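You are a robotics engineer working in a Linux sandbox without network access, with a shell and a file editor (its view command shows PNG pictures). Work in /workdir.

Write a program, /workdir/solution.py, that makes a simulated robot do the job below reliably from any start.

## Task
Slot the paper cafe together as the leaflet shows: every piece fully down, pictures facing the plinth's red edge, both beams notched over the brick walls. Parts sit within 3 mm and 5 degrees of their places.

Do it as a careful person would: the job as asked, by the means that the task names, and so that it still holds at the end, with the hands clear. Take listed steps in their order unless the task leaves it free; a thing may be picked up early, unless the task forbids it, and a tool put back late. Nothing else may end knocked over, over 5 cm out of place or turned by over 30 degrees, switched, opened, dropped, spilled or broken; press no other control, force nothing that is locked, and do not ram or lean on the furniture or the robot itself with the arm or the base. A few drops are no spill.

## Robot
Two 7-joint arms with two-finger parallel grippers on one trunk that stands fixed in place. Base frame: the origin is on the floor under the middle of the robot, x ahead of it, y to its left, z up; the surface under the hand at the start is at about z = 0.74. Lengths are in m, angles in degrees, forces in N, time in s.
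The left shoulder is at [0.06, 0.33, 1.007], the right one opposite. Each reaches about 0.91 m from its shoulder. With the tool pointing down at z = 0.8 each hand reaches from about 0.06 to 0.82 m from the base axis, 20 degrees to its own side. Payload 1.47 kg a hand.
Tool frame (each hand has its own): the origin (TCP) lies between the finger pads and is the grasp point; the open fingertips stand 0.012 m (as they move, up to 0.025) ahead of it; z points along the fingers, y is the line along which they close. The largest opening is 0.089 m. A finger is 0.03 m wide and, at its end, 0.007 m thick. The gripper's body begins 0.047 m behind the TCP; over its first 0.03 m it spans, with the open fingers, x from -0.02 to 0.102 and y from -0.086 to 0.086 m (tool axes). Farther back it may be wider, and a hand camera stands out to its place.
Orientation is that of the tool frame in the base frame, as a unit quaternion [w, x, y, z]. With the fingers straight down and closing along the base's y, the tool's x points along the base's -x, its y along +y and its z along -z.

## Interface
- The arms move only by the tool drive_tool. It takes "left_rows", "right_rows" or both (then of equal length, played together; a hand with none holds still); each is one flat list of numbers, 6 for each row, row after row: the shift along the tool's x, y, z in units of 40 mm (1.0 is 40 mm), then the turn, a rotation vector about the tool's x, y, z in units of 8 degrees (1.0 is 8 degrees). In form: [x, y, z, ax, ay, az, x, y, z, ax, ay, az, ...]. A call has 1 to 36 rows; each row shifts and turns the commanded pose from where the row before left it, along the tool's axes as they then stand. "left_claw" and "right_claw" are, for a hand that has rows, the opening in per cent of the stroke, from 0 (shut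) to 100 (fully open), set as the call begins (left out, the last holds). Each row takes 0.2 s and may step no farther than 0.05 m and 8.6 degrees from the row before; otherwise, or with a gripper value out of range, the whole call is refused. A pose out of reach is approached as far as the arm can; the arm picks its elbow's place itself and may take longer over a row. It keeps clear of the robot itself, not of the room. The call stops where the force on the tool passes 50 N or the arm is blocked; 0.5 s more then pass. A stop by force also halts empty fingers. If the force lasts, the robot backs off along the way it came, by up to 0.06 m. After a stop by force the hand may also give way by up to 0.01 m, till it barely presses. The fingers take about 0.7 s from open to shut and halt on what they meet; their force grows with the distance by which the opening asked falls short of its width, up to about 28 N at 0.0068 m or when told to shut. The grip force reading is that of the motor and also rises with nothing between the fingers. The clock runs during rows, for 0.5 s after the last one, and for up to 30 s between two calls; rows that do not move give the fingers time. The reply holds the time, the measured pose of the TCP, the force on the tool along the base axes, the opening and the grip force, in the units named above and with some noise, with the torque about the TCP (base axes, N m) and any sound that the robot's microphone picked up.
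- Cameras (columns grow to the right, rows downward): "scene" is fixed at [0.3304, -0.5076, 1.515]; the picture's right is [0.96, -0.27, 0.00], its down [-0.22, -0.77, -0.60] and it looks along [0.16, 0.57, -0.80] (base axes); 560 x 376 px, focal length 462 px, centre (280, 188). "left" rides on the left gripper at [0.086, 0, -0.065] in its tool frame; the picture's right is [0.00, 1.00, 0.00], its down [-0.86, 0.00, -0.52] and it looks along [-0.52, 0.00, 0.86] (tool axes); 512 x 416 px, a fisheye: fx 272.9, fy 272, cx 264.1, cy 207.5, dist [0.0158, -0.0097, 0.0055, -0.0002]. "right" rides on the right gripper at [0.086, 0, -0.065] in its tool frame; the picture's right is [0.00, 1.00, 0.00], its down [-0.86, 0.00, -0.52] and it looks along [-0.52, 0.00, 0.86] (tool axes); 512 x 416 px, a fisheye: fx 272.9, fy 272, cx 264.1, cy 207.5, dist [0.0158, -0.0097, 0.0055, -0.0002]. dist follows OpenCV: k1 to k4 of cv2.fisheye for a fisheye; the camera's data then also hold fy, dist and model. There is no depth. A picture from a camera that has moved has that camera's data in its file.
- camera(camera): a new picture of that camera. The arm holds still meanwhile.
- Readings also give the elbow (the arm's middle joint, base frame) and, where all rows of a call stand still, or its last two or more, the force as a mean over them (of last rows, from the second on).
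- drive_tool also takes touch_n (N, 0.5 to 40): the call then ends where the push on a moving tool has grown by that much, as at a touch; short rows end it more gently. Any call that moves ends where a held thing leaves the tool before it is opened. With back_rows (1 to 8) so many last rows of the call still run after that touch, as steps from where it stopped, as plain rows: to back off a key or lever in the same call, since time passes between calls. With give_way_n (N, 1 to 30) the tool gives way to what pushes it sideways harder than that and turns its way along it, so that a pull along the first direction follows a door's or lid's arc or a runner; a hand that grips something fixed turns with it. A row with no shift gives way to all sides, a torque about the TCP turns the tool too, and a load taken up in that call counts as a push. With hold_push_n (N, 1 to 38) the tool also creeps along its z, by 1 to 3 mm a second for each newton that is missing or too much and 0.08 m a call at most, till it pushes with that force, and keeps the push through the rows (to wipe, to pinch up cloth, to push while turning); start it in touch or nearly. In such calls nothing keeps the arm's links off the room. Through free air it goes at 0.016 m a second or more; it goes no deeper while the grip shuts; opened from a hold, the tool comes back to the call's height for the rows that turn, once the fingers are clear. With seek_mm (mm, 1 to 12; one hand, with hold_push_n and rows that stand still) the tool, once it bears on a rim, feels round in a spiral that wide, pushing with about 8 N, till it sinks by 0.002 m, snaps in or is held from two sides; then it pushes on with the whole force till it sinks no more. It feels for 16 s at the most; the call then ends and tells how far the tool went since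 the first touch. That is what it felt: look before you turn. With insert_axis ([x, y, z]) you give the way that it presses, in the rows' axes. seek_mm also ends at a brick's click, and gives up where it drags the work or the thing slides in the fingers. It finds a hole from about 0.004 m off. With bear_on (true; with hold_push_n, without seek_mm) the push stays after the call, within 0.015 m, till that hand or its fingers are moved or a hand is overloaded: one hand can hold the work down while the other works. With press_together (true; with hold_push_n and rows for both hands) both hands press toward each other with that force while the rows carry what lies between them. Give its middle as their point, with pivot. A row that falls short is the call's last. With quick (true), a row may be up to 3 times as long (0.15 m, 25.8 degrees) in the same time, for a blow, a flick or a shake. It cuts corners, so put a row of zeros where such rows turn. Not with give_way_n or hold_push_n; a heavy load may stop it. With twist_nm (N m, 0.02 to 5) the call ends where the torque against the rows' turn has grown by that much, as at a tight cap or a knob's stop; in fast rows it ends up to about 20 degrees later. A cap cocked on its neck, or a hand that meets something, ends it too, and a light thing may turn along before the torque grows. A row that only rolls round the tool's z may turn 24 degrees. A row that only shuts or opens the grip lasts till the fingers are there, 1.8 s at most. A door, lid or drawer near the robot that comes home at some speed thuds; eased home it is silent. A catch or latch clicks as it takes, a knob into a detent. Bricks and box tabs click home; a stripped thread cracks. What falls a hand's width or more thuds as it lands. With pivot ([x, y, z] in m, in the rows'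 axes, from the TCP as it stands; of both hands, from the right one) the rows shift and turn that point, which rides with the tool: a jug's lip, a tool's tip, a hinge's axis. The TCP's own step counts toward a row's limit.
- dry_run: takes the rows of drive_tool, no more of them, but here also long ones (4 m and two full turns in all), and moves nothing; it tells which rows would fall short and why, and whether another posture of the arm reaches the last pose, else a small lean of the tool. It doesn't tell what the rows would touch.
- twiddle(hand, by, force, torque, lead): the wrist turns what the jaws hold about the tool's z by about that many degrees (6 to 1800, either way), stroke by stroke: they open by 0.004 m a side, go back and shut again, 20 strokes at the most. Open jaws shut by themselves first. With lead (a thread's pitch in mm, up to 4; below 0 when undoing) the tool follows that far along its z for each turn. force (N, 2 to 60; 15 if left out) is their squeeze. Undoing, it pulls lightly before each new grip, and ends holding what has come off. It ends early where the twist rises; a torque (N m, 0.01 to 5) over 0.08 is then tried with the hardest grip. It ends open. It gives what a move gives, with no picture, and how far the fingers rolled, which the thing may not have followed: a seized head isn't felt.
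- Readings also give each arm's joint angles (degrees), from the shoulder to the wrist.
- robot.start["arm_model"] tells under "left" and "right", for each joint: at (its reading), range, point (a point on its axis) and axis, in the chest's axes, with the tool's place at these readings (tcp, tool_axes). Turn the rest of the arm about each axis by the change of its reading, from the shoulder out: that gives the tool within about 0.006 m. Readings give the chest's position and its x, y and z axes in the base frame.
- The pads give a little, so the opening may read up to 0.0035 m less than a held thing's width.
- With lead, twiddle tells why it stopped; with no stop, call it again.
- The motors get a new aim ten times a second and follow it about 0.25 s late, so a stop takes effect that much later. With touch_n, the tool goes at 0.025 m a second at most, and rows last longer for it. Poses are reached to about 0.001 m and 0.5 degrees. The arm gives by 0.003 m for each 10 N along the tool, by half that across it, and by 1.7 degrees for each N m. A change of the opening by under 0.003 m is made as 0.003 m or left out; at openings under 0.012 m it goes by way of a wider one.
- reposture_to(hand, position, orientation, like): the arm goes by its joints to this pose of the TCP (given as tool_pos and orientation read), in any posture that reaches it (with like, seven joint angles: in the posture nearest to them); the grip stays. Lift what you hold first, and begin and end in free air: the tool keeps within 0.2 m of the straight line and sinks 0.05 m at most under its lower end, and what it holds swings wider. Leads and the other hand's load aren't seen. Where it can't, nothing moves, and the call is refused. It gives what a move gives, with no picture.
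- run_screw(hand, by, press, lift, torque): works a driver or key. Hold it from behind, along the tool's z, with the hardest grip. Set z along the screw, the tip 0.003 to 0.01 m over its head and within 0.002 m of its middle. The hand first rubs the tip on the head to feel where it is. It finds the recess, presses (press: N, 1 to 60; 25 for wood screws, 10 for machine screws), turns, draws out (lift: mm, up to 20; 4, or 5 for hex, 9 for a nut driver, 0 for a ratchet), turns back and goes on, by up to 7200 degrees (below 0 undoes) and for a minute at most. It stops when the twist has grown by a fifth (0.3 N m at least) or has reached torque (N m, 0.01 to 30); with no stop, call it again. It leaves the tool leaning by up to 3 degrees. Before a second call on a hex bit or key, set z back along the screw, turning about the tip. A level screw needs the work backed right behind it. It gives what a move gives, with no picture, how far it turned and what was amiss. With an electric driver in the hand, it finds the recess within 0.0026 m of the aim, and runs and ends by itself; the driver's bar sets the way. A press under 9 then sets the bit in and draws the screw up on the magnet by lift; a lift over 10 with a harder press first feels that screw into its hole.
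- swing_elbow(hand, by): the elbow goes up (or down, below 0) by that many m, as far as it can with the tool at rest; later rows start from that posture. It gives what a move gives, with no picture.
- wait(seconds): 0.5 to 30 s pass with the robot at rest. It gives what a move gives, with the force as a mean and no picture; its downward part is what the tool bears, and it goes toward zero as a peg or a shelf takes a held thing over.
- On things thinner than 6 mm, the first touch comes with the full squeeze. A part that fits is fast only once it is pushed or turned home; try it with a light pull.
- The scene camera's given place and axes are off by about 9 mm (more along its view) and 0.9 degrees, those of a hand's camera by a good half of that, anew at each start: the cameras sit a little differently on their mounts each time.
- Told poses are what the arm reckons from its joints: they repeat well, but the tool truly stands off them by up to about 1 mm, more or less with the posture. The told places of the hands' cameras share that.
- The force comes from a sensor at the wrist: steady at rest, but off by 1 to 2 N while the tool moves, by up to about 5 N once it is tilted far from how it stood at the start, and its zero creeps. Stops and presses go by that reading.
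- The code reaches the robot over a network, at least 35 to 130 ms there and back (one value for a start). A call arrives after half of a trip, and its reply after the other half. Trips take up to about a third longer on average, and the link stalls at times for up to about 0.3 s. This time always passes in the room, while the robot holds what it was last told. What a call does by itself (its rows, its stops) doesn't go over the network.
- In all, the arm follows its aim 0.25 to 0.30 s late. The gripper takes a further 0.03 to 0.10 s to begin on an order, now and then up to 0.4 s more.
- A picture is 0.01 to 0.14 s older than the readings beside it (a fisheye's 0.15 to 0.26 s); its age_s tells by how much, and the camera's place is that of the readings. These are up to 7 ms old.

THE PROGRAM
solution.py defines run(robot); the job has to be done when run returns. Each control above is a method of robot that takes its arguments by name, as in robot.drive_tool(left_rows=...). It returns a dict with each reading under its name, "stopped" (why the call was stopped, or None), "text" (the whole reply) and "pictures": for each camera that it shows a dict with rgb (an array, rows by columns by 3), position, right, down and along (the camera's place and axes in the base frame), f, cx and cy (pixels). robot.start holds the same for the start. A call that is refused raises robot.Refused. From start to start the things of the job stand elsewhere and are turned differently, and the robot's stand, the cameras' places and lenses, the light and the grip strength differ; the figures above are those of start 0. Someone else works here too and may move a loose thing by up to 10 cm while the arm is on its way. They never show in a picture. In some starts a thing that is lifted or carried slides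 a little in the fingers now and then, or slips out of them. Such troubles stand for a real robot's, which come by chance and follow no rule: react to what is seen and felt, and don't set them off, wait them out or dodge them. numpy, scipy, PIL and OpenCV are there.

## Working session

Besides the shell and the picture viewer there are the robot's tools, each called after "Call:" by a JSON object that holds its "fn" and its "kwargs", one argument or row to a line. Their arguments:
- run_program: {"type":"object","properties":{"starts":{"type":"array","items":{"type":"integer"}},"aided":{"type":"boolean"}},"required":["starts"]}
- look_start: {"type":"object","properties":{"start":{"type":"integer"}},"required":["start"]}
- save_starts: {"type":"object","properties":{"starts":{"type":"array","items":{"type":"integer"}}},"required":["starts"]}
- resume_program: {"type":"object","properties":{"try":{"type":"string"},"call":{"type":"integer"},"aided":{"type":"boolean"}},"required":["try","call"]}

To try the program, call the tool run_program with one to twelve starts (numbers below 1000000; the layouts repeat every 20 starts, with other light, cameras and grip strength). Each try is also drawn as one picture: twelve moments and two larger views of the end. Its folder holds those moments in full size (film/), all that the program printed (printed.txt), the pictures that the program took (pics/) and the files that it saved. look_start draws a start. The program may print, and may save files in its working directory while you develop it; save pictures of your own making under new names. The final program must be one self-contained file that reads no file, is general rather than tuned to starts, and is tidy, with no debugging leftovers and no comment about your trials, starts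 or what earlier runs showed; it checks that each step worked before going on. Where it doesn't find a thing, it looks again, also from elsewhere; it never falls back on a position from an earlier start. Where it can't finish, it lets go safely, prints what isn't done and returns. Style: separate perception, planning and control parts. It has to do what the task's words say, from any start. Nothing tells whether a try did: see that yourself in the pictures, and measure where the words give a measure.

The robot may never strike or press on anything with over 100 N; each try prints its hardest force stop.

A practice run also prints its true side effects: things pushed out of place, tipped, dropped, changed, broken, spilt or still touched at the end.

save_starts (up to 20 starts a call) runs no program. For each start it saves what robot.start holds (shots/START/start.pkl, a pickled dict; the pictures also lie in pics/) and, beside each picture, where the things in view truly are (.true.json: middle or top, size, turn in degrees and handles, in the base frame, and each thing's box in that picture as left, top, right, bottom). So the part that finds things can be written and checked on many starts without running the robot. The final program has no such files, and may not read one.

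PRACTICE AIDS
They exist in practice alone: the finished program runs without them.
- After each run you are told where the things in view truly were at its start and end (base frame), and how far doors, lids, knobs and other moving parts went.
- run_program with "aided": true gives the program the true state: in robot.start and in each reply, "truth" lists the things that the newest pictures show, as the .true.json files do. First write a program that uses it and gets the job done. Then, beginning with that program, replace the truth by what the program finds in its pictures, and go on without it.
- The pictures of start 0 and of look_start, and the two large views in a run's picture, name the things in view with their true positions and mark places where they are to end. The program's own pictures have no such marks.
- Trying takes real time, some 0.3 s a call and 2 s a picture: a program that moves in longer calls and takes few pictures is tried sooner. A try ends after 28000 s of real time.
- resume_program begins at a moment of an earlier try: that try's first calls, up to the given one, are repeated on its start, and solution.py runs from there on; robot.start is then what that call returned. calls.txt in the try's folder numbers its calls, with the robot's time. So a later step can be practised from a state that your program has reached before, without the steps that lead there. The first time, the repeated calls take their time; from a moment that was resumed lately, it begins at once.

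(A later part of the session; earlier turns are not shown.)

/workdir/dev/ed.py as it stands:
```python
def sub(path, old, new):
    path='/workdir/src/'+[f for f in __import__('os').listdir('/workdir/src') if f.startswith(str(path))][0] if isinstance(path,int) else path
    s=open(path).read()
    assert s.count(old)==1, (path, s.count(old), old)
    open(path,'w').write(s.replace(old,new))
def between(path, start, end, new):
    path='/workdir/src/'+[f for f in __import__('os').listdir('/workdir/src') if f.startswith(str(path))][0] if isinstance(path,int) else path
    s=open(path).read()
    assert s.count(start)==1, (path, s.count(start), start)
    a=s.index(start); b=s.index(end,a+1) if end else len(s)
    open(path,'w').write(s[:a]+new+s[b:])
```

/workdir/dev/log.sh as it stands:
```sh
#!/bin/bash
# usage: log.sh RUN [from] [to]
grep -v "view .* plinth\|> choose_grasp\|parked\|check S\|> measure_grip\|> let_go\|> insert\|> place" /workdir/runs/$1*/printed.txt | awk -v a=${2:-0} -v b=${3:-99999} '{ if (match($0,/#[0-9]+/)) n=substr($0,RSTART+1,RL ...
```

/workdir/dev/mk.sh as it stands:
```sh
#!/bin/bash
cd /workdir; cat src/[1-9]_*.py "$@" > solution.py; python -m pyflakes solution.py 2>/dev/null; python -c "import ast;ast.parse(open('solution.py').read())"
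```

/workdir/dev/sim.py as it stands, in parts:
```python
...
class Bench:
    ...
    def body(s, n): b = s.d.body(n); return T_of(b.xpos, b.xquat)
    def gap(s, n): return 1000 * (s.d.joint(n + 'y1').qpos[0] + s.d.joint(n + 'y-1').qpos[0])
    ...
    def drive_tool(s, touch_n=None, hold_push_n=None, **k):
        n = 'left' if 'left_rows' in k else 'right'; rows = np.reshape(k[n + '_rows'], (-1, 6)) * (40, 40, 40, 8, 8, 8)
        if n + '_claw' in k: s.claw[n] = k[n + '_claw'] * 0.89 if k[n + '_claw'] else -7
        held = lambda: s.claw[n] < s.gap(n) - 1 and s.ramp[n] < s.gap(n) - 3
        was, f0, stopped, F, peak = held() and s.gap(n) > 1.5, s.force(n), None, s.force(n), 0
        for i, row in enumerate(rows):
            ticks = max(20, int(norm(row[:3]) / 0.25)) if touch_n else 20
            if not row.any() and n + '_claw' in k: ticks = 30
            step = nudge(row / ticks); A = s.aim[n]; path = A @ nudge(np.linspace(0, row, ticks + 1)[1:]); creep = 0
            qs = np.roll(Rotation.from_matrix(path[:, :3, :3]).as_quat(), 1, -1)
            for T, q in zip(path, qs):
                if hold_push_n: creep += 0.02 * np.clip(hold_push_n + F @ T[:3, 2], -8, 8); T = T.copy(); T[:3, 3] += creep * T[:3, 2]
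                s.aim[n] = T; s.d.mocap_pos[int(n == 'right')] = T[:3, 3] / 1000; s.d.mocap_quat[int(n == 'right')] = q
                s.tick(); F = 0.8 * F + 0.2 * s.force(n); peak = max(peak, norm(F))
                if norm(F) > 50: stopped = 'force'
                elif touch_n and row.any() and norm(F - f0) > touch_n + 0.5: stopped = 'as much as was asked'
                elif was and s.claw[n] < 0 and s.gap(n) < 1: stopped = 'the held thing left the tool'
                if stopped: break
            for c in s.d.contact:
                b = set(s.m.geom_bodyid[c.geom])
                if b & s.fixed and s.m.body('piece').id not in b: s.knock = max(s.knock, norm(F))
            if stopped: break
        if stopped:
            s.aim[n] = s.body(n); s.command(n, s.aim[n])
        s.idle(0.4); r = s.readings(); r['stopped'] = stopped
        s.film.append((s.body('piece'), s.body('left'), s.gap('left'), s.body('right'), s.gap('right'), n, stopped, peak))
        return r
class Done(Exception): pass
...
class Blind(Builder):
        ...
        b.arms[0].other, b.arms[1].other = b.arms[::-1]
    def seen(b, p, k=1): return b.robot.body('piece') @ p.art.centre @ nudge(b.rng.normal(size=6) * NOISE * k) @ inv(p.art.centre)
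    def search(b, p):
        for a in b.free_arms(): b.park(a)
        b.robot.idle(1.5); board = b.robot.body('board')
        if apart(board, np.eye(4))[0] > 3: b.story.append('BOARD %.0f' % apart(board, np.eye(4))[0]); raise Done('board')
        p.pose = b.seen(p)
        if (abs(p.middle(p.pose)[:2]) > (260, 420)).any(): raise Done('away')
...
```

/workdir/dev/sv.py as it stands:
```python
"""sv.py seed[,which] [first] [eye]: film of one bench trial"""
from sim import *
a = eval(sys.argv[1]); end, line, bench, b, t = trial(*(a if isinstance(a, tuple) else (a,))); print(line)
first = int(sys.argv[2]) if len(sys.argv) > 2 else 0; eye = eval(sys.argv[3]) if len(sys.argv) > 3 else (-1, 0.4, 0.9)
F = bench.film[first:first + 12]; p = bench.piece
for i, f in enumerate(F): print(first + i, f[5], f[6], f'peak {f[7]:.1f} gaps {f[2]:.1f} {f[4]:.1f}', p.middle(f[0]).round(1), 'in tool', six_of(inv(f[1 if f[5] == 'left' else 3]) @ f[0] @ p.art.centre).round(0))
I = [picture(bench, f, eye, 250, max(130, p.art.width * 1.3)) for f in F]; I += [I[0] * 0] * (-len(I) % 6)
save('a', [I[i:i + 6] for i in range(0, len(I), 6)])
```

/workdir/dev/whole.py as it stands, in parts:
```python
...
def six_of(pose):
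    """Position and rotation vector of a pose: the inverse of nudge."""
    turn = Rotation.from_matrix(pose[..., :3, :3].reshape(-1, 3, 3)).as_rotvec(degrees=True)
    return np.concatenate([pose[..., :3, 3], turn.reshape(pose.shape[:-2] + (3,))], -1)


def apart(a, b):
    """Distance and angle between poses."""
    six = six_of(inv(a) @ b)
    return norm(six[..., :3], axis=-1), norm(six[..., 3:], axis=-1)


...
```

```bash
cd /workdir/dev; export OMP_NUM_THREADS=1 OPENBLAS_NUM_THREADS=1; time timeout 570 python sim.py "range(14,98)"; grep -v " ok a[45] " sim.log | cut -c1-330
```

```text
{'FAIL': 1, 'board': 13, 'ok': 69, 'away': 1}
18 blue chai [-39 106  -4] n24 board a4 !t had to be slid along, BOARD 8 [9s]
20 red chair [ -18 -107   -4] n22 board a4 !t had to be slid along, BOARD 7 [7s]
22 chalkboar [-92 169   1] n36 ok KNOCK7 a4 face b13 p-48 [11s]
23 striped w [78 -2 25] n45 ok a6 face b37, HO [10s]
26 bunting b [-71 219 -15] n0 board a12 !t had to be slid along, pinch27/32 b1 l0, !fingers missed it, pinch27/32 b1 l0, !fingers missed it, pinch27/32 b1 l0, !fingers missed it, !t had to be slid along, BOARD 5 [23s]
29 dresser [  95 -125   -7] n11 board a4 !t had to be slid along, BOARD 5 [3s]
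30 pot plant [ 11 -12   2] n0 board a4 !t had to be slid along, BOARD 8 [5s]
35 flower bo [ -83 -210   -9] n15 ok KNOCK5 a9 pinch48/60 b1 l0, HO, ! hand cannot get at it, HO, !hands cannot meet, pinch39/51 b1 l0, HO [8s]
36 chalkboar [ -95 -150   -6] n41 board a6 !t had to be slid along x2, BOARD 3 [12s]
37 striped w [75  9 27] n48 ok KNOCK7 a4 face b13 p48 [10s]
38 left bric [ 25 157  -3] n0 ok a11 pinch80/85 b4 l0, HO, !other hand missed it, HO, !slipped out of fingers, pinch80/85 b1 l0, HO, !slipped out of fingers, face b9 p48 [18s]
43 dresser [  76 -165  -14] n0 board a4 !t had to be slid along, BOARD 3 [2s]
47 round tab [  0 289  -9] n14 ok a9 pinch38/50 b1 l0, !slipped out of fingers, face b21, !fingers missed it, pinch37/49 b3 l25, HO [10s]
48 red chair [ -45 -129   -4] n90 board a8 face b9, HO, ! hand cannot get at it, HO, !hands cannot meet, !t had to be slid along, BOARD 21 [8s]
51 striped w [93 -5 21] n24 board a6 face b37, !fingers missed it, !t had to be slid along, BOARD 11 [9s]
52 left bric [ -9 131  -1] n3 board a4 pinch80/85 b1 l0, !slipped out of fingers, BOARD 8 [3s]
58 pot plant [21 36 31] n68 ok KNOCK3 a5 pinch28/40 b6 l20, HO [13s]
60 blue chai [-14 -74   2] n0 board a4 !t had to be slid along, BOARD 6 [11s]
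63 flower bo [ -43 -149   -3] n0 away a6 pinch42/54 b7 l0, !slipped out of fingers, face b21, !fingers missed it [6s]
67 right bri [   4 -167   -3] n0 board a5 pinch80/85 b1 l0, HO, !slipped out of fingers, BOARD 36 [5s]
80 left bric [  8 167  -1] n2 FAIL a16 pinch80/85 b1 l0, HO, !other hand missed it, HO, !other hand missed it, HO, !slipped out of fingers, pinch80/89 b1 l0, HO, ! hand cannot get at it, HO, !slipped out of fingers, pinch80/89 b1 l0, HO, !slipped out of fingers, pinch80/89 b1 l0, HO, !slipped out of fingers [12s]
81 right bri [  43 -152   -4] n4 ok a9 pinch80/89 b1 l0, HO, ! hand cannot get at it, HO, !slipped out of fingers, face b13 p15, HO [19s]
82 bunting b [ 25  12 102] n0 ok a6 face b33, ! arm finds no free way, face b21, ! arm finds no free way, face b29 [24s]
85 dresser [ 80 -93  -1] n31 ok KNOCK2 a5 face b13 p-38, HO [9s]
90 red chair [-57 -95   0] n32 board KNOCK5 a8 pinch26/38 b5 l20, HO, ! hand cannot get at it, HO, !hands cannot meet, !t had to be slid along, BOARD 4 [13s]
94 left bric [ 89 279  -3] n0 ok a6 face b13 p-48, HO [10s]
real	5m5.101s
user	9m53.996s
sys	0m5.257s
```

```bash
cd /workdir/dev; export OMP_NUM_THREADS=1 OPENBLAS_NUM_THREADS=1; cat > p_.py <<'E'
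from ed import *
f='/workdir/dev/sim.py'
sub(f,"def seen(b, p, k=1): return b.robot.body('piece') @","def seen(b, p, k=1): return inv(b.arms[0].kit) @ b.robot.kit @ b.robot.body('piece') @")
sub(f,"""        if apart(board, np.eye(4))[0] > 3: b.story.append('BOARD %.0f' % apart(board, np.eye(4))[0]); raise Done('board')
""","""        if apart(b.robot.kit @ board, b.arms[0].kit)[0] > 3: b.story.append('BOARD %.0f' % apart(board, np.eye(4))[0])
        if apart(board, np.eye(4))[0] > 40: raise Done('board')
        for a in b.arms: a.kit = b.robot.kit @ board
""")
sub(f,"s.film.append((s.body('piece'), s.body('left'), s.gap('left'), s.body('right'), s.gap('right'), n, stopped, peak))","B = inv(s.body('board')); s.film.append((B @ s.body('piece'), B @ s.body('left'), s.gap('left'), B @ s.body('right'), s.gap('right'), n, stopped, peak, six_of(inv(B))))")
sub('/workdir/dev/sv.py',"f[0] @ p.art.centre).round(0))","f[0] @ p.art.centre).round(0), 'board', f[8][[0, 1, 5]].round(1))")
E
python p_.py; python sv.py 29 0
```

```text
29 dresser [  95 -125   -7] n11 away a7 !t had to be slid along, BOARD 5, pinch53/65 b1 l0, HO, !slipped out of fingers
0 right None peak 1.9 gaps 12.0 0.0 [  95.1 -124.6   -6.6] in tool [ -11.  -14.   56. -158.   60.   -2.] board [0. 0. 0.]
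1 right as much as was asked peak 3.8 gaps 12.0 -0.0 [  95.  -124.6   -6.4] in tool [ -11.  -14.   24. -159.   59.    6.] board [ 0. -0. -0.]
2 right None peak 3.7 gaps 12.0 -0.0 [  89.3 -136.1   -7.3] in tool [ -12.  -14.   25. -159.   62.   -1.] board [-1.8 -5.1 -0.9]
3 right None peak 2.6 gaps 12.0 -0.0 [  89.3 -136.1   -7.3] in tool [ -12.  -14.   56. -159.   62.   -1.] board [-1.8 -5.1 -0.9]
4 right None peak 1.8 gaps 12.0 -0.0 [  89.3 -136.1   -7.3] in tool [-255.  248.  277.  -68.  160.  -12.] board [-1.8 -5.1 -0.9]
5 right None peak 3.4 gaps 12.0 -0.0 [  89.3 -136.1   -7.3] in tool [  17.   -1.   48. -128. -125.   -2.] board [-1.8 -5.1 -0.9]
6 right None peak 0.6 gaps 12.0 65.0 [  89.3 -136.1   -7.3] in tool [  17.   -1.   48. -128. -125.   -2.] board [-1.8 -5.1 -0.9]
7 right as much as was asked peak 4.6 gaps 12.0 65.0 [  89.3 -136.1   -7.3] in tool [  17.   -1.   19. -129. -125.   -1.] board [-1.8 -4.9 -0.9]
8 right None peak 0.3 gaps 12.0 65.0 [  89.3 -136.1   -7.3] in tool [  17.   -1.   21. -129. -125.   -1.] board [-1.8 -4.9 -0.9]
9 right None peak 2.6 gaps 12.0 53.3 [  89.3 -136.    -7.3] in tool [  17.   -0.   21. -128. -126.   -1.] board [-1.7 -5.1 -1. ]
10 right None peak 2.3 gaps 12.0 52.9 [  87.1 -135.9   23.8] in tool [ 14.  -1.  31. 105. 110.  64.] board [-1.7 -5.1 -1. ]
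11 right None peak 4.2 gaps 12.0 3.0 [-103.1  127.7   64.3] in tool [  28.   -0.   38.  -29. -111. -111.] board [-1.7 -5.1 -1. ]
```

View /workdir/view/a.png

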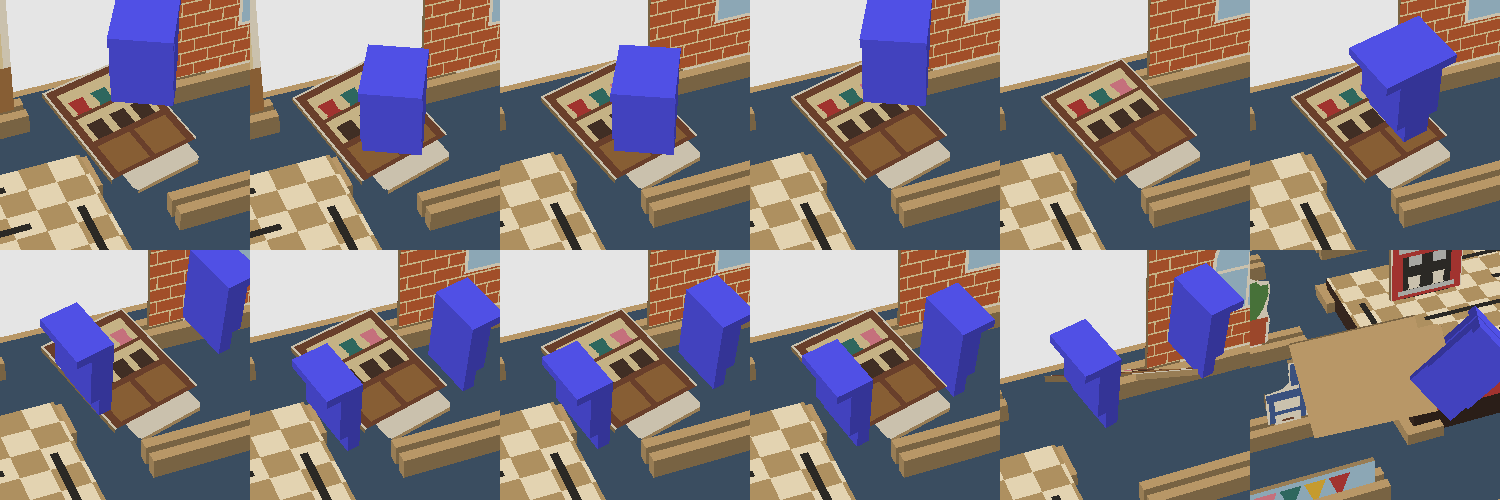

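```bash
cd /workdir; cat dev/resume.py dev/x_cfg.py dev/x_drop.py dev/brief.sh; python dev/resume.py 022_start24 274 150; dev/mk.sh dev/tail.py dev/x_resume.py; ls runs | tail -8
```

```text
"""usage: resume.py RUN call  -> dev/x_resume.py restoring the state of the last attempt that began at or before that call"""
import sys, glob, pickle, base64
run, call = sys.argv[1], int(sys.argv[2])
S = pickle.load(open(glob.glob(f'/workdir/runs/{run}*/states.pkl')[0], 'rb'))
s = [s for s in S if s['call'] <= call][-1]
open('/workdir/dev/x_resume.py', 'w').write(f'''
import base64
STATE = pickle.loads(base64.b64decode({base64.b64encode(pickle.dumps(s))!r}))
DEV['start'], DEV['calls'] = STATE['readings'], STATE['call']
DEV['limit'] = STATE['call'] + {int(sys.argv[3]) if len(sys.argv) > 3 else 1100}
def _init(self, robot, name, readings):
    self.robot, self.name, self.readings, self.side = robot, name, readings, 1 if name == 'left' else -1
    self.chest = frame(np.multiply(readings['chest position'], 1000))
    self.__dict__.update(STATE['arms'][name == 'right'])
Arm.__init__ = _init
def _prepare(self):
    self.scene.unsurveyed = []
    for p, (pose, seen, attempts, *rest) in zip(self.scene.pieces, STATE['pieces']):
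        p.pose, p.last_pose, p.attempts = pose, seen if np.ndim(seen) == 2 else frame(seen) @ STANDING @ inv(p.art.centre), min(attempts, 2)
        if rest: p.hint = rest[0]
    for a in self.arms:
        a.held = next((p for p in self.scene.pieces if p.name == a.held), None)
    if self.scene.pieces[9].seated() and not all(p.seated() for p in self.scene.pieces[10:]): Builder.inspect = lambda *a: None
Builder.prepare = _prepare
''')
print('resume at call', s['call'])
DROP_SEED, DROP_THESE = 1, ['espresso', 'dresser', 'plant', 'counter']

DROPS, DROP_RANDOM = set(), np.random.default_rng(DROP_SEED)
_place = Builder.place
def _dropping(self, arm, seat):
    piece = arm.held
    if piece.name in DROPS or not any(k in piece.name for k in DROP_THESE):
        return _place(self, arm, seat)
    DROPS.add(piece.name)
    self.park(arm.other)
    goal = shift(z=piece.depth + HOVER) @ seat @ arm.grip
    way = next(self.planner.routes(arm, goal, arm.gap))
    tools = np.concatenate(glide(arm.shoulder, [arm.pose, *way], 25, 8))
    n = int(np.clip(DROP_RANDOM.uniform(-0.1, 1.1), 0, 0.999) * len(tools))
    arm.drive(list(tools[:n + 1]), 45) if n < 6 else arm.drive(list(tools[n % 3:n + 1:3]), 30)
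    say('DROP', piece.name, six_of(arm.load))
    piece.lose(arm.load); arm.release(9); arm.set_gap(0)
    raise Setback('dropped on purpose')
Builder.place = _dropping
#!/bin/bash
# usage: brief.sh RUN from to  (short log)
/workdir/dev/log.sh $1 $2 $3 | grep -v " near S\|> unfold\|> fetch\|^  \|^ *File\|^ *\^\|^ *~" | sed 's/^ *[0-9.]* #/#/; s/ centre / /; s/cpu [0-9.]*//; s/stopped in row //; s/G(\[[^]]*\]/G(/; s/anywhere S(\[[^]]*\]/any/; s/\. \]/]/g; s/\. / /g; s/\.\]/]/g' | cut -c1-135
resume at call 274
020_start2
021_start2
022_start24
022_start25
022_start26
022_start27
023_start24
024_start24
```

Call:
{"fn": "resume_program", "kwargs": {
  "try": "022_start24",
  "call": 274
}}

```text
start 24: the program ran to its end; ended at 813 s after 150 calls; force stops 0; side effects: none; picture: runs/025_start24/film.png
truly, at the start (base frame, m): espresso machine cutout middle [0.55, -0.115, 0.787], turned -90.0 degrees; dresser cutout middle [0.55, -0.205, 0.79], turned -90.0 degrees; counter cutout middle [0.55, 0.315, 0.781], turned -90.0 degrees; pot plant cutout middle [0.55, 0.22, 0.783], turned -90.0 degrees; red chair cutout middle [0.475, -0.105, 0.778], turned -90.0 degrees; round table cutout middle [0.475, 0.35, 0.776], turned -90.0 degrees; blue chair cutout middle [0.475, 0.22, 0.778], turned -90.0 degrees; flower box cutout middle [0.475, -0.21, 0.771], turned -90.0 degrees; chalkboard cutout middle [0.475, 0.282, 0.775], turned -90.0 degrees; striped wall cutout middle [0.647, 0.06, 0.807], turned -90.0 degrees; brick wall cutout middle [0.64, 0.282, 0.807], turned -90.0 degrees; brick wall cutout middle [0.64, -0.162, 0.807], turned -90.0 degrees; bunting beam cutout middle [0.41, 0.282, 0.764], turned -90.0 degrees; awning beam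 cutout middle [0.41, -0.162, 0.77], turned -90.0 degrees; chequered plinth middle [0.52, 0.06, 0.759], turned -90.0 degrees; blue project board middle [0.525, 0.06, 0.751], turned -90.0 degrees
truly, at the end (base frame, m): espresso machine cutout middle [0.559, 0.096, 0.792], turned -90.0 degrees; dresser cutout middle [0.559, 0.027, 0.795], turned -90.0 degrees; counter cutout middle [0.531, 0.081, 0.785], turned -90.0 degrees; pot plant cutout middle [0.532, 0.009, 0.788], turned -90.0 degrees; red chair cutout middle [0.503, 0.093, 0.783], turned -90.0 degrees; round table cutout middle [0.503, 0.059, 0.78], turned -90.0 degrees; blue chair cutout middle [0.503, 0.024, 0.783], turned -90.0 degrees; flower box cutout middle [0.47, 0.111, 0.776], turned -90.0 degrees; chalkboard cutout middle [0.469, 0.007, 0.78], turned -90.0 degrees; striped wall cutout middle [0.584, 0.061, 0.811], turned -90.0 degrees; brick wall cutout middle [0.643, 0.282, 0.807], turned -90.0 degrees; brick wall cutout middle [0.64, -0.162, 0.807], turned -90.0 degrees; bunting beam cutout middle [0.413, 0.283, 0.764], turned -90.0 degrees; awning beam cutout middle [0.41, -0.161, 0.77], turned -90.0 degrees; chequered plinth middle [0.522, 0.061, 0.759], turned -90.0 degrees; blue project board middle [0.527, 0.06, 0.751], turned -90.0 degrees
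#419    = chalkboard centre [-51.9 -54.2  12.2] yaw -90.0 tilt 0.3  TRUE 
 792.6 #419    near S([ 64.    0.1 -12.   71.  -71.  -68.1] gain 0.15 like 0.75 cover 0.41)
 792.6 #419    near S([ 64.    0.6 -11.6  71.4 -71.  -68.3] gain 0.15 like 0.75 cover 0.41)
 792.6 #419    check S([ 64.    0.1 -12.   71.  -71.  -68.1] gain 0.15 like 0.75 cover 0.41)
 792.6 #419    = striped wall centre [61.7  0.1 44. ] yaw -90.0 tilt 2.4  TRUE 
 792.6 #419  > fetch  left brick wall
 792.6 #419    > choose_grasp  left brick wall
 792.6 #419    < choose_grasp (left, G([ -0.  100.2   0.   90.    0.   -0. ] gap 18 w 3 bite 37 pitch 0)) cpu 2.2
 807.9 #421    parked right [   9.  -47.  -13.  142.   -9.   84. -149.]
 813.2 #424    view left plinth None misfit 0.05
 813.2 #424    near S([119.4 221.8 -16.   69.5 -69.5 -69.1] gain 0.29 like 0.80 cover 0.54)
 813.2 #424    = left brick wall centre [119.1 221.8  40. ] yaw -90.0 tilt 0.3  TRUE 
 813.2 #424    > choose_grasp  left brick wall
 813.2 #424    < choose_grasp (left, G([ -0.  100.2   0.   90.    0.   -0. ] gap 18 w 3 bite 37 pitch 0)) cpu 0.3
Traceback (most recent call last):
  File "solution.py", line 2087, in run
    builder.build()
    ~~~~~~~~~~~~~^^
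  File "solution.py", line 1947, in build
    self.assemble(pieces)
    ~~~~~~~~~~~~~^^^^^^^^
  File "solution.py", line 1931, in assemble
    self.attempt(self.advance, piece)
    ~~~~~~~~~~~~^^^^^^^^^^^^^^^^^^^^^
  File "solution.py", line 2056, in _a
    return _attempt(self, step, piece)
  File "solution.py", line 1908, in attempt
    step(piece)
    ~~~~^^^^^^^
  File "solution.py", line 1903, in advance
    self.fetch(piece)
    ~~~~~~~~~~^^^^^^^
  File "solution.py", line 1995, in g
    r = f(self, *a, **k)
  File "solution.py", line 1806, in fetch
    arm = self.take(piece)
  File "solution.py", line 1792, in take
    if not self.travel(arm, before, grasp.gap):
           ~~~~~~~~~~~^^^^^^^^^^^^^^^^^^^^^^^^
  File "solution.py", line 1494, in travel
    if arm.can_follow(way):
       ~~~~~~~~~~~~~~^^^^^
  File "solution.py", line 1305, in can_follow
    reply = self.robot.dry_run(**{f'{self.name}_rows': np.ravel(self.rows(waypoints, 150, 40, 0)).tolist()})
  File "solution.py", line 2008, in call
    if DEV['calls'] > DEV.get('limit', 1100): raise RuntimeError('too many calls')
                                              ^^^^^^^^^^^^^^^^^^^^^^^^^^^^^^^^^^^^
RuntimeError: too many calls

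cpu 42.960790682 calls 425 attempts [2, 2, 2, 2, 2, 5, 2, 2, 2, 2, 1, 0, 0, 0]
```

```bash
cd /workdir; dev/brief.sh 025_start24 274 345 | head -70
```

```text
#274 < choose_grasp (left, G( gap 48.75 w 36.75 bite 1.2000000476837158 pitch 0.0)) 
#276 > feel_down left G( gap 48.75 w 36.75 bite 1.2000000476837158 pitch 0.0)
#277  left stop: touch@13 F [1.6 0.3 0.6] gap 48.9 
#278 < feel_down True 
#279  left stop: - F [ 2.7 -0.1 2.9] gap 36.4 
#280 > hand_over left
#286 SHORT right [-1.2 -2.8 0.3 0.2 -0.2 -0.5] goal [-136.9 -86.1 145.9 -142.9 -75.9 -13.3] [ 17 -9 21 139 30 40 -40] t: 543.4 left_too
#290 = round table [-128.9 -42.5 61.6] yaw -7.7 tilt 53.5 TRUE 
#290 grip [ -0.2 17.2 -24.5 1.7 1.4 -90.4]
#294  right stop: - F [-1.2 -0.6 0.1] gap 23.7 
#295  right stop: - F [-1.4 -0.2 0.4] gap 3.2 
#306 = round table [-18.6 -2.3 57.4] yaw -89.9 tilt 0.9 TRUE 
#306 grip [-1.3 60.6 0.1 90 0.6 0.6]
#307  right stop: touch@20 F [-0.3 -0.1 0.1] gap 2.8 [-0.3 1 -0.2 0.1 0.1 -0.3] 
#307 < insert True 
#310 = round table [-17.6 -1.7 12.7] yaw -90.0 tilt 3.1 TRUE 
#310 < choose_grasp (right, G( gap 18 w 3 bite 37 pitch 0)) 
#316 = red chair [ -45.1 -165.6 11] yaw -90.0 tilt 0.2 TRUE 
#316 < choose_grasp (right, G( gap 18 w 3 bite 37 pitch 0)) 
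#319  right stop: - F [-0.6 -0.2 0.2] gap 18.1 
#320  right stop: - F [-0.3 0 0.3] gap 2.8 
#327 = red chair [-19.3 33.7 59.3] yaw -89.9 tilt 1.1 TRUE 
#327 grip [ -4.9 41.9 -0.1 -1.3 -126.7 126.7]
#328  right stop: touch@20 F [-0.3 -0.2 0.6] gap 2.8 [-0 0.9 -0.2 -0.2 0.1 0.2] 
#328 < insert True 
#331 = red chair [-17.6 32.6 15] yaw -90.0 tilt 3.0 TRUE 
#331 < choose_grasp (right, G( gap 18 w 3 bite 25 pitch 0)) 
#336 = flower box [ -44.9 -270.7 4] yaw -90.0 tilt 0.5 TRUE 
#336 < choose_grasp (right, G( gap 18 w 3 bite 25 pitch 0)) 
#339  right stop: - F [0 0.2 0] gap 18.1 
#341  right stop: - F [-0.2 0 0] gap 2.8 
```

```bash
cd /workdir; python dev/resume.py 025_start24 419 330; echo "DROP_SEED, DROP_THESE = 3, ['brick', 'beam']" > dev/x_cfg.py; dev/mk.sh dev/tail.py dev/x_resume.py dev/x_cfg.py dev/x_drop.py; python -c "
import numpy as np; print(np.random.default_rng(3).uniform(-0.1,1.1,4))"; wc -l runs/025_start24/calls.txt
```

```text
resume at call 419
[0.002779   0.18417261 0.86152936 0.59859444]
424 runs/025_start24/calls.txt
```

Call:
{"fn": "resume_program", "kwargs": {
  "try": "025_start24",
  "call": 419
}}

```text
start 24: the program ran to its end; ended at 1586 s after 330 calls; force stops 0; side effects: cs bunting is still touched; picture: runs/026_start24/film.png
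truly, at the start (base frame, m): espresso machine cutout middle [0.55, -0.115, 0.787], turned -90.0 degrees; dresser cutout middle [0.55, -0.205, 0.79], turned -90.0 degrees; counter cutout middle [0.55, 0.315, 0.781], turned -90.0 degrees; pot plant cutout middle [0.55, 0.22, 0.783], turned -90.0 degrees; red chair cutout middle [0.475, -0.105, 0.778], turned -90.0 degrees; round table cutout middle [0.475, 0.35, 0.776], turned -90.0 degrees; blue chair cutout middle [0.475, 0.22, 0.778], turned -90.0 degrees; flower box cutout middle [0.475, -0.21, 0.771], turned -90.0 degrees; chalkboard cutout middle [0.475, 0.282, 0.775], turned -90.0 degrees; striped wall cutout middle [0.647, 0.06, 0.807], turned -90.0 degrees; brick wall cutout middle [0.64, 0.282, 0.807], turned -90.0 degrees; brick wall cutout middle [0.64, -0.162, 0.807], turned -90.0 degrees; bunting beam cutout middle [0.41, 0.282, 0.764], turned -90.0 degrees; awning beam cutout middle [0.41, -0.162, 0.77], turned -90.0 degrees; chequered plinth middle [0.52, 0.06, 0.759], turned -90.0 degrees; blue project board middle [0.525, 0.06, 0.751], turned -90.0 degrees
truly, at the end (base frame, m): espresso machine cutout middle [0.566, 0.095, 0.792], turned -91.0 degrees; dresser cutout middle [0.563, 0.026, 0.795], turned -91.0 degrees; counter cutout middle [0.537, 0.08, 0.785], turned -91.0 degrees; pot plant cutout middle [0.536, 0.008, 0.788], turned -91.0 degrees; red chair cutout middle [0.509, 0.093, 0.783], turned -91.0 degrees; round table cutout middle [0.509, 0.059, 0.78], turned -91.0 degrees; blue chair cutout middle [0.508, 0.024, 0.783], turned -91.0 degrees; flower box cutout middle [0.476, 0.111, 0.776], turned -91.0 degrees; chalkboard cutout middle [0.475, 0.007, 0.78], turned -91.0 degrees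; striped wall cutout middle [0.594, 0.06, 0.811], turned -91.0 degrees; brick wall cutout middle [0.529, 0.141, 0.811], turned -1.0 degrees; brick wall cutout middle [0.527, -0.02, 0.811], turned 179.0 degrees; bunting beam cutout middle [0.568, 0.108, 0.907], turned -91.0 degrees; awning beam cutout middle [0.414, -0.16, 0.77], turned -91.0 degrees; chequered plinth middle [0.528, 0.06, 0.759], turned -91.0 degrees; blue project board middle [0.532, 0.06, 0.751], turned -91.0 degrees

  File "solution.py", line 1828, in place
    tops = None if piece.art.tab else self.wall_tops(arm.other, seat)
                                      ~~~~~~~~~~~~~~^^^^^^^^^^^^^^^^^
  File "solution.py", line 2040, in g
    r = f(self, *a, **k); hook(self, r, *a, **k); return r
  File "solution.py", line 1995, in g
    r = f(self, *a, **k)
  File "solution.py", line 1842, in wall_tops
    self.examine(wall, observer)
    ~~~~~~~~~~~~^^^^^^^^^^^^^^^^
  File "solution.py", line 1738, in examine
    views.append(self.observe_piece(observer, piece, seat, 170, earlier=views))
                 ~~~~~~~~~~~~~~~~~~^^^^^^^^^^^^^^^^^^^^^^^^^^^^^^^^^^^^^^^^^^^
  File "solution.py", line 1573, in observe_piece
    return self.observe(arm, piece, points, faces, (nearest, nearest + 100), **options)
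           ~~~~~~~~~~~~^^^^^^^^^^^^^^^^^^^^^^^^^^^^^^^^^^^^^^^^^^^^^^^^^^^^^^^^^^^^^^^^
  File "solution.py", line 1547, in observe
    self.relocate(arm)
    ~~~~~~~~~~~~~^^^^^
  File "solution.py", line 1995, in g
    r = f(self, *a, **k)
  File "solution.py", line 1554, in relocate
    self.aim_camera(arm, None, points, [FRONT], (300, 380), earlier=views)
    ~~~~~~~~~~~~~~~^^^^^^^^^^^^^^^^^^^^^^^^^^^^^^^^^^^^^^^^^^^^^^^^^^^^^^^
  File "solution.py", line 1538, in aim_camera
    if sum(apart(goal, arm.pose)) < 0.1 and arm.gap > (gap or 0) - 3 or self.travel(arm, goal, gap):
                                                                        ~~~~~~~~~~~^^^^^^^^^^^^^^^^
  File "solution.py", line 1496, in travel
    arm.drive(way, 30 if arm.held else 45, gap if on_the_way == gap else None)
    ~~~~~~~~~^^^^^^^^^^^^^^^^^^^^^^^^^^^^^^^^^^^^^^^^^^^^^^^^^^^^^^^^^^^^^^^^^
  File "solution.py", line 2075, in _d
    try: return _drive(self, waypoints, *a, **k)
                ~~~~~~^^^^^^^^^^^^^^^^^^^^^^^^^^
  File "solution.py", line 1336, in drive
    if self.play(self.rows(waypoints, step, pause=0 if touch else 1), gap, touch):
       ~~~~~~~~~^^^^^^^^^^^^^^^^^^^^^^^^^^^^^^^^^^^^^^^^^^^^^^^^^^^^^^^^^^^^^^^^^
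  File "solution.py", line 1317, in play
    self.readings.update(self.robot.drive_tool(**options))
                         ~~~~~~~~~~~~~~~~~~~~~^^^^^^^^^^^
  File "solution.py", line 2008, in call
    if DEV['calls'] > DEV.get('limit', 1100): raise RuntimeError('too many calls')
                                              ^^^^^^^^^^^^^^^^^^^^^^^^^^^^^^^^^^^^
RuntimeError: too many calls

cpu 201.317668997 calls 750 attempts [2, 2, 2, 2, 2, 2, 2, 2, 2, 2, 9, 6, 7, 0]
```

```bash
cd /workdir; dev/brief.sh 026_start24 419 760 | grep -v "stop: - F.*gap 18\|< insert\|> search" | head -150
```

```text
#419 < choose_grasp (left, G( gap 18 w 3 bite 37 pitch 0)) 
#424 = left brick wall [119.2 222.2 40] yaw -90.0 tilt 0.1 TRUE 
#424 < choose_grasp (left, G( gap 18 w 3 bite 37 pitch 0)) 
#427  left stop: - F [1.9 0 1] gap 17.6 
#428  left stop: - F [2.4 0.1 1.1] gap 2.8 
#430 DROP left brick wall [108.9 211.1 26.3 72.6 -63.4 -63.4]
#432  left stop: - F [ 2 -0.1 0.9] gap 0.0 
left brick wall: dropped on purpose
#445 any gain 0.56 like 0.85 cover 1.34)
#451 any gain 0.97 like 0.84 cover 2.35)
#451 = left brick wall [157.8 216.1 -10] yaw 95.2 tilt 103.0 TRUE 
#451 < choose_grasp (left, G( gap 34.0 w 3.0 bite 13.0 pitch 48.0)) 
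#453 > scoop_up left G( gap 34.0 w 3.0 bite 13.0 pitch 48.0)
#454  left stop: - F [1.6 0 1.2] gap 33.6 
#455  left stop: - F [ 1.5 -0.1 1.1] gap 33.6 
#456  left stop: - F [2.2 0.1 3] gap 10.8 
#457 < scoop_up True 
#458  left stop: - F [ 1.8 -0.2 1] gap 3.2 
#459 > hand_over left
#466 > relocate right
left brick wall: the board has been moved
#472 > hand_over left
#481 = left brick wall [-78.2 -84.4 161.7] yaw -67.2 tilt 104.7 TRUE 
#481 grip [ 41.2 -16.7 -0.3 -88.3 -20.6 20.5]
#486  right stop: - F [-1.6 -1 0.4] gap 23.7 
#487  right stop: - F [-1.1 -0.8 0.4] gap 2.8 
#499 > relocate left
#502 = left brick wall [-0.6 79.8 88.9] yaw 179.6 tilt 0.3 TRUE 
#502 grip [ 28.1 108.4 0.1 -29.5 -110.6 110.3]
#503  right stop: touch@14 F [-0.7 -0.2 0.1] gap 3.2 [ -0.3 10.7 -0.3 0.1 -180 -0.1] 
#505  right stop: touch@8 F [-0.6 -0.1 0] gap 3.2 [ -0.2 11.3 -0.3 0.3 -180 -0.1] 
#507  right stop: touch@9 F [-0.4 0.1 -0.2] gap 3.2 [ -0.6 10.7 0.3 -0.8 -180 -0.1] 
#509  right stop: touch@9 F [-1 0.4 -0.3] gap 3.2 [ -0.4 9.6 -0 -0 -180 -0.1] 
#511  right stop: touch@8 F [-0.3 -0.2 0.9] gap 3.2 [ 1.3 13.3 1.1 0.3 -180 0.1] 
left brick wall: it does not go in
#518 > relocate left
#527 = left brick wall [ 0.1 80.3 87.8] yaw -179.9 tilt 0.1 TRUE 
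#527 grip [ 28.5 108 0.3 -29.6 -110.5 110.3]
#528  right stop: touch@14 F [-0.5 0.1 0.2] gap 3.2 [ -0.6 10.3 -0.8 -0 179.7 -0.1] 
#530  right stop: touch@9 F [-0.5 0.2 0.4] gap 3.2 [ -0.2 10.7 -0.4 0 -179.8 0.1] 
#532  right stop: touch@7 F [-0.4 -0.1 0.8] gap 3.2 [ 0.7 12.8 1.7 -0 179.7 -0.3] 
#534  right stop: touch@9 F [-0.5 -0.1 0] gap 3.2 [ -0.9 9.7 -0.6 0 -179.8 -0.6] 
#536  right stop: touch@9 F [-0.6 0.1 0.3] gap 3.2 [ -0.3 10.7 -0.1 0.1 179.7 -0.3] 
left brick wall: it does not go in
#543 > relocate left
#548 = left brick wall [ 1.5 79.9 87.1] yaw -179.8 tilt 0.4 TRUE 
#548 grip [ 30 109.1 0.3 -29.6 -110.6 110.2]
#549  right stop: touch@20 F [-0.7 0.2 0.8] gap 3.2 [ 0.5 0.2 -0.2 -0 -179.9 0.1] 
#555 = left brick wall [ 0.9 79.2 44] yaw 180.0 tilt 0.8 TRUE 
#555 < choose_grasp (right, G( gap 18 w 3 bite 37 pitch 0)) 
#561 = right brick wall [ 120 -221.9 40] yaw -90.0 tilt 0.2 TRUE 
#561 < choose_grasp (right, G( gap 18 w 3 bite 37 pitch 0)) 
#565  right stop: - F [-0.8 0 0.3] gap 2.8 
#567 DROP right brick wall [ 90.7 -185.2 28.3 78.6 -52.4 -52.4]
#569  right stop: - F [-0.5 0.1 0.4] gap 0.0 
right brick wall: dropped on purpose
#582 any gain 0.66 like 0.86 cover 1.44)
#588 any gain 1.22 like 0.87 cover 2.52)
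#588 = right brick wall [ 143.6 -165.7 -6.8] yaw -72.2 tilt 104.2 TRUE 
#588 < choose_grasp (right, G( gap 34.0 w 3.0 bite 13.0 pitch 48.0)) 
#590 > scoop_up right G( gap 34.0 w 3.0 bite 13.0 pitch 48.0)
#591  right stop: - F [-0.8 -0.1 0.5] gap 34.0 
#592  right stop: - F [-1 -0.2 0.4] gap 34.0 
#593  right stop: - F [-1.2 -0.1 3.3] gap 11.6 
#594 < scoop_up True 
#595  right stop: - F [-1 -0.2 0.2] gap 3.2 
#596 > hand_over right
#604 > relocate left
#613 = right brick wall [-90.3 -10.2 132.5] yaw 39.0 tilt 93.3 TRUE 
#613 grip [ 15.8 -16.4 0.6 11.4 -121.7 -121.7]
#617  left stop: - F [ 1.4 -0.3 1.3] gap 23.7 
#618  left stop: - F [ 0.5 -0.9 1.2] gap 3.2 
#631 > relocate right
#632 dry: right hand would fall short: row 7, 8 (row 7: the arm would meet the other arm; short by 0.099 m and 12.0 degrees; another po
#641 = right brick wall [ 0.8 -79.6 87.1] yaw -179.8 tilt 0.3 TRUE 
#641 grip [ 29.9 107.9 0.1 87.7 -23.7 -23.7]
#642  left stop: touch@20 F [ 1.2 -0.3 2.1] gap 3.2 [-0.3 1.1 0 -0 0.2 0.2] 
#644 > rise right
#649 SHORT right [ 0.6 -1.6 2.6 0 0.2 0.3] goal [ 70.5 -157.2 78.4 35.8 -157.5 -65.5] [ 9 37 -0 93 47 69 139] t: 1305.0 left_tool_pos: 
#652 = right brick wall [ 0.5 -79.1 44] yaw -180.0 tilt 0.9 TRUE 
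#652 < choose_grasp (left, G( gap 18 w 3 bite 13 pitch 0)) 
#658 = bunting beam [-111.8 221 -2.5] yaw -90.0 tilt 2.9 TRUE 
#658 < choose_grasp (left, G( gap 18 w 3 bite 13 pitch 0)) 
#663  left stop: - F [ 2.1 -0.1 1.8] gap 3.2 
#665 DROP bunting beam [ 40 49.1 131.9 69.1 -69.4 -69.2]
#667  left stop: - F [ 2 -0.3 1.4] gap 0.0 
bunting beam: dropped on purpose
#680 any gain 0.00 like 0.24 cover 0.31)
#687 any gain 0.12 like 0.59 cover 1.13)
#687 any gain -0.01 like 0.40 cover 0.74)
#687 = bunting beam [41 48.1 96.8] yaw 91.5 tilt 12.9 TRUE 
#687 < choose_grasp (left, G( gap 18 w 3 bite 37 pitch 0)) 
#690  left stop: touch@9 F [ 1.6 -1.1 2.7] gap 18.3 
bunting beam: the fingers missed it
#706 > relocate left
#715 any gain 0.12 like 0.79 cover 0.73)
#721 > relocate left
#730 any gain 0.25 like 0.80 cover 1.53)
#730 any gain -0.02 like 0.45 cover 1.01)
#730 = bunting beam [39.8 48.2 97.6] yaw -89.9 tilt 11.7 TRUE 
#730 < choose_grasp (left, G( gap 18 w 3 bite 37 pitch 0)) 
#735  left stop: - F [ 1.7 -0.6 1.4] gap 2.8 
#736 > wall_tops right
#740 > relocate right
Traceback (most recent call last):
RuntimeError: too many calls

 calls 750 attempts [2, 2, 2, 2, 2, 2, 2, 2, 2, 2, 9, 6, 7, 0]
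```

View /workdir/runs/026_start24/film.png

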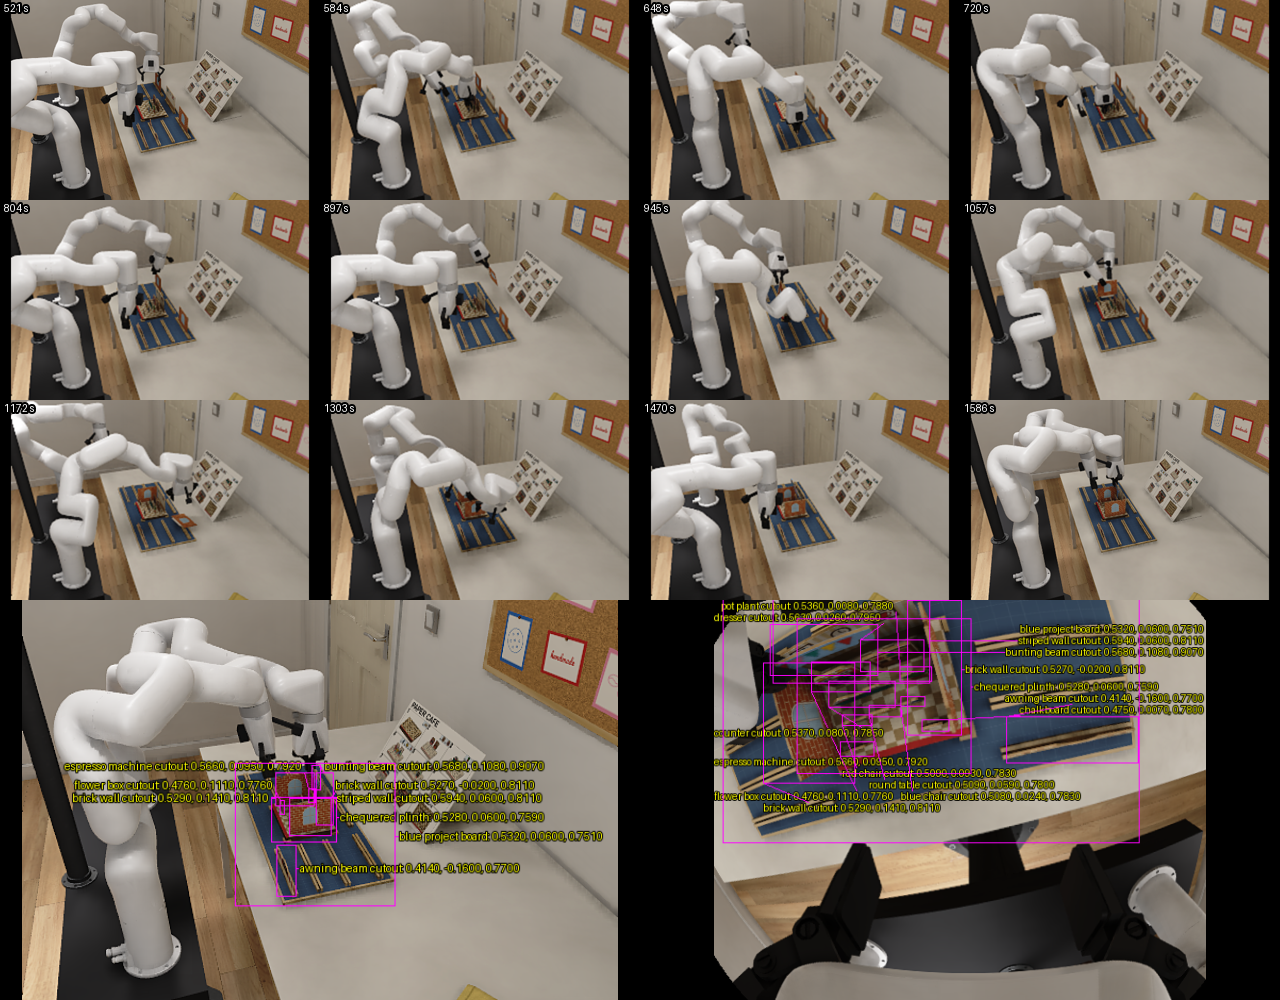

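```bash
cd /workdir; cat dev/log.sh; dev/log.sh 026_start24 445 555 | grep "view\|reloc\|moved\|near" | cut -c1-140; cat dev/v1.py
```

```text
#!/bin/bash
# usage: log.sh RUN [from] [to]
grep -v "view .* plinth\|> choose_grasp\|parked\|check S\|> measure_grip\|> let_go\|> insert\|> place" /workdir/runs/$1*/printed.txt | awk -v a=${2:-0} -v b=${3:-99999} '{ if (match($0,/#[0-9]+/)) n=substr($0,RSTART+1,RLENGTH-1)+0; if (n>=a && n<=b) print}' | sed 's/  */ /g; s/stopped in row \([0-9]*\) ([a-z]* hand): the force on the tool changed by as[a-z ]*/touch@\1 /' | cut -c1-170
 908.6 #466 > relocate right
left brick wall: the board has been moved
 924.8 #481 near S([ -75.4 -30.4 175.9 -127. 17.9 -113.1] gain 0.47 like 0.85 cover 0.88)
 966.4 #499 > relocate left
 969.5 #502 near S([ -0.8 80.1 32.9 0.6 126.9 127.5] gain 0.25 like 0.82 cover 0.69)
 992.7 #518 > relocate left
1029.0 #527 near S([ 0.2 80.3 31.8 -0.3 127.3 127.2] gain 0.28 like 0.83 cover 0.79)
1053.0 #543 > relocate left
1069.1 #548 near S([ 1.5 80.3 31.1 0.2 -126.7 -127.6] gain 0.31 like 0.88 cover 0.76)
1090.5 #555 near S([ 0.9 80. -12. 0. 126.4 128.2] gain 0.31 like 0.84 cover 0.79)
1090.5 #555 near S([ 1.3 80. -11.8 -0.2 126.6 127.8] gain 0.31 like 0.84 cover 0.79)
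from lib import *
V=views_of(sys.argv[1]); calls=list(map(int,sys.argv[2:]))
P=[panel(expected_view(d)[0]) for d in V if d['call'] in calls]
save('a',[[p[0] for p in P],[p[1] for p in P]])
```

```bash
cd /workdir; grep "view .* plinth" runs/026_start24/printed.txt | sed 's/  */ /g' | awk '{n=substr($2,2)+0; if (n>=445) print}' | cut -d' ' -f2- | cut -c1-90 | head -60; cd dev; python v1.py 026 466 499 518 543
```

```text
842.7 #445 view left plinth None misfit 0.01
856.3 #448 view left plinth [-0.7, 0.3, 0.6, -0.1, 0.3, 0.2] misfit 0.04
860.6 #451 view left plinth [-0.1, -0.2, -0.4, -0.2, 0.0, -0.1] misfit 0.06
905.1 #463 view left plinth None misfit 0.14
908.6 #466 view right plinth None misfit 0.35
920.7 #478 view left plinth [2.5, 0.7, -0.0, 0.0, 0.1, -0.0] misfit 0.01
924.8 #481 view right plinth [0.3, 0.1, -0.5, -0.1, 0.0, -0.2] misfit 0.12
960.4 #495 view right plinth [-0.1, -0.2, -0.2, -0.2, -0.2, 0.2] misfit 0.06
966.4 #499 view left plinth None misfit 0.25
989.8 #515 view right plinth [0.5, -0.5, 0.5, -0.2, -0.2, -0.1] misfit 0.06
992.7 #518 view left plinth None misfit 0.23
#540 view right plinth [0.1, 0.4, 0.1, 0.0, -0.2, -0.0] misfit 0.06
#543 view left plinth [-0.6, -0.7, 0.8, 0.0, -0.1, -0.3] misfit 0.25
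#555 view left plinth None misfit 0.13
#561 view right plinth None misfit 0.06
#573 view right plinth [0.2, 0.1, -0.6, 0.1, -0.0, -0.1] misfit 0.06
#576 view right plinth [-0.0, 0.0, 0.6, 0.1, 0.1, 0.1] misfit 0.04
#579 view right plinth [-0.3, -0.1, -1.0, 0.0, 0.2, 0.1] misfit 0.07
#582 view right plinth [0.1, -0.7, -0.5, -0.0, 0.0, 0.1] misfit 0.06
#585 view right plinth [-0.2, 0.8, 1.2, 0.0, 0.1, -0.2] misfit 0.05
#588 view right plinth [0.4, 0.0, -0.1, -0.0, 0.0, -0.1] misfit 0.03
#601 view right plinth [1.2, 0.2, -0.1, 0.0, 0.1, 0.4] misfit 0.06
#604 view left plinth [3.0, 1.3, -0.6, -0.0, -0.1, 0.3] misfit 0.23
#627 view left plinth [-0.7, -0.5, 0.9, 0.2, 0.1, 0.0] misfit 0.04
#631 view right plinth None misfit 0.31
#652 view right plinth None misfit 0.11
#658 view left plinth None misfit 0.04
#671 view left plinth [-0.1, 0.1, -0.1, 0.2, -0.2, -0.1] misfit 0.09
#674 view left plinth [-0.1, -0.1, -0.6, 0.1, -0.1, 0.2] misfit 0.08
#677 view left plinth [-0.1, -0.4, -0.1, -0.0, -0.2, -0.2] misfit 0.09
#680 view left plinth None misfit 0.14
#684 view left plinth [-0.1, 0.6, -0.0, 0.0, -0.0, 0.0] misfit 0.05
#687 view left plinth None misfit 0.14
#696 view left plinth [0.5, 0.3, 0.8, 0.1, -0.0, 0.0] misfit 0.08
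#699 view left plinth [-0.6, -0.7, -0.7, 0.0, 0.0, 0.0] misfit 0.05
#703 view left plinth [0.0, -0.2, 0.0, 0.1, 0.1, -0.5] misfit 0.13
#706 view left plinth None misfit 0.19
#718 view left plinth [0.5, 0.3, -0.3, -0.1, -0.3, 0.6] misfit 0.06
#721 view left plinth None misfit 0.16
#740 view right plinth None misfit 0.17
```

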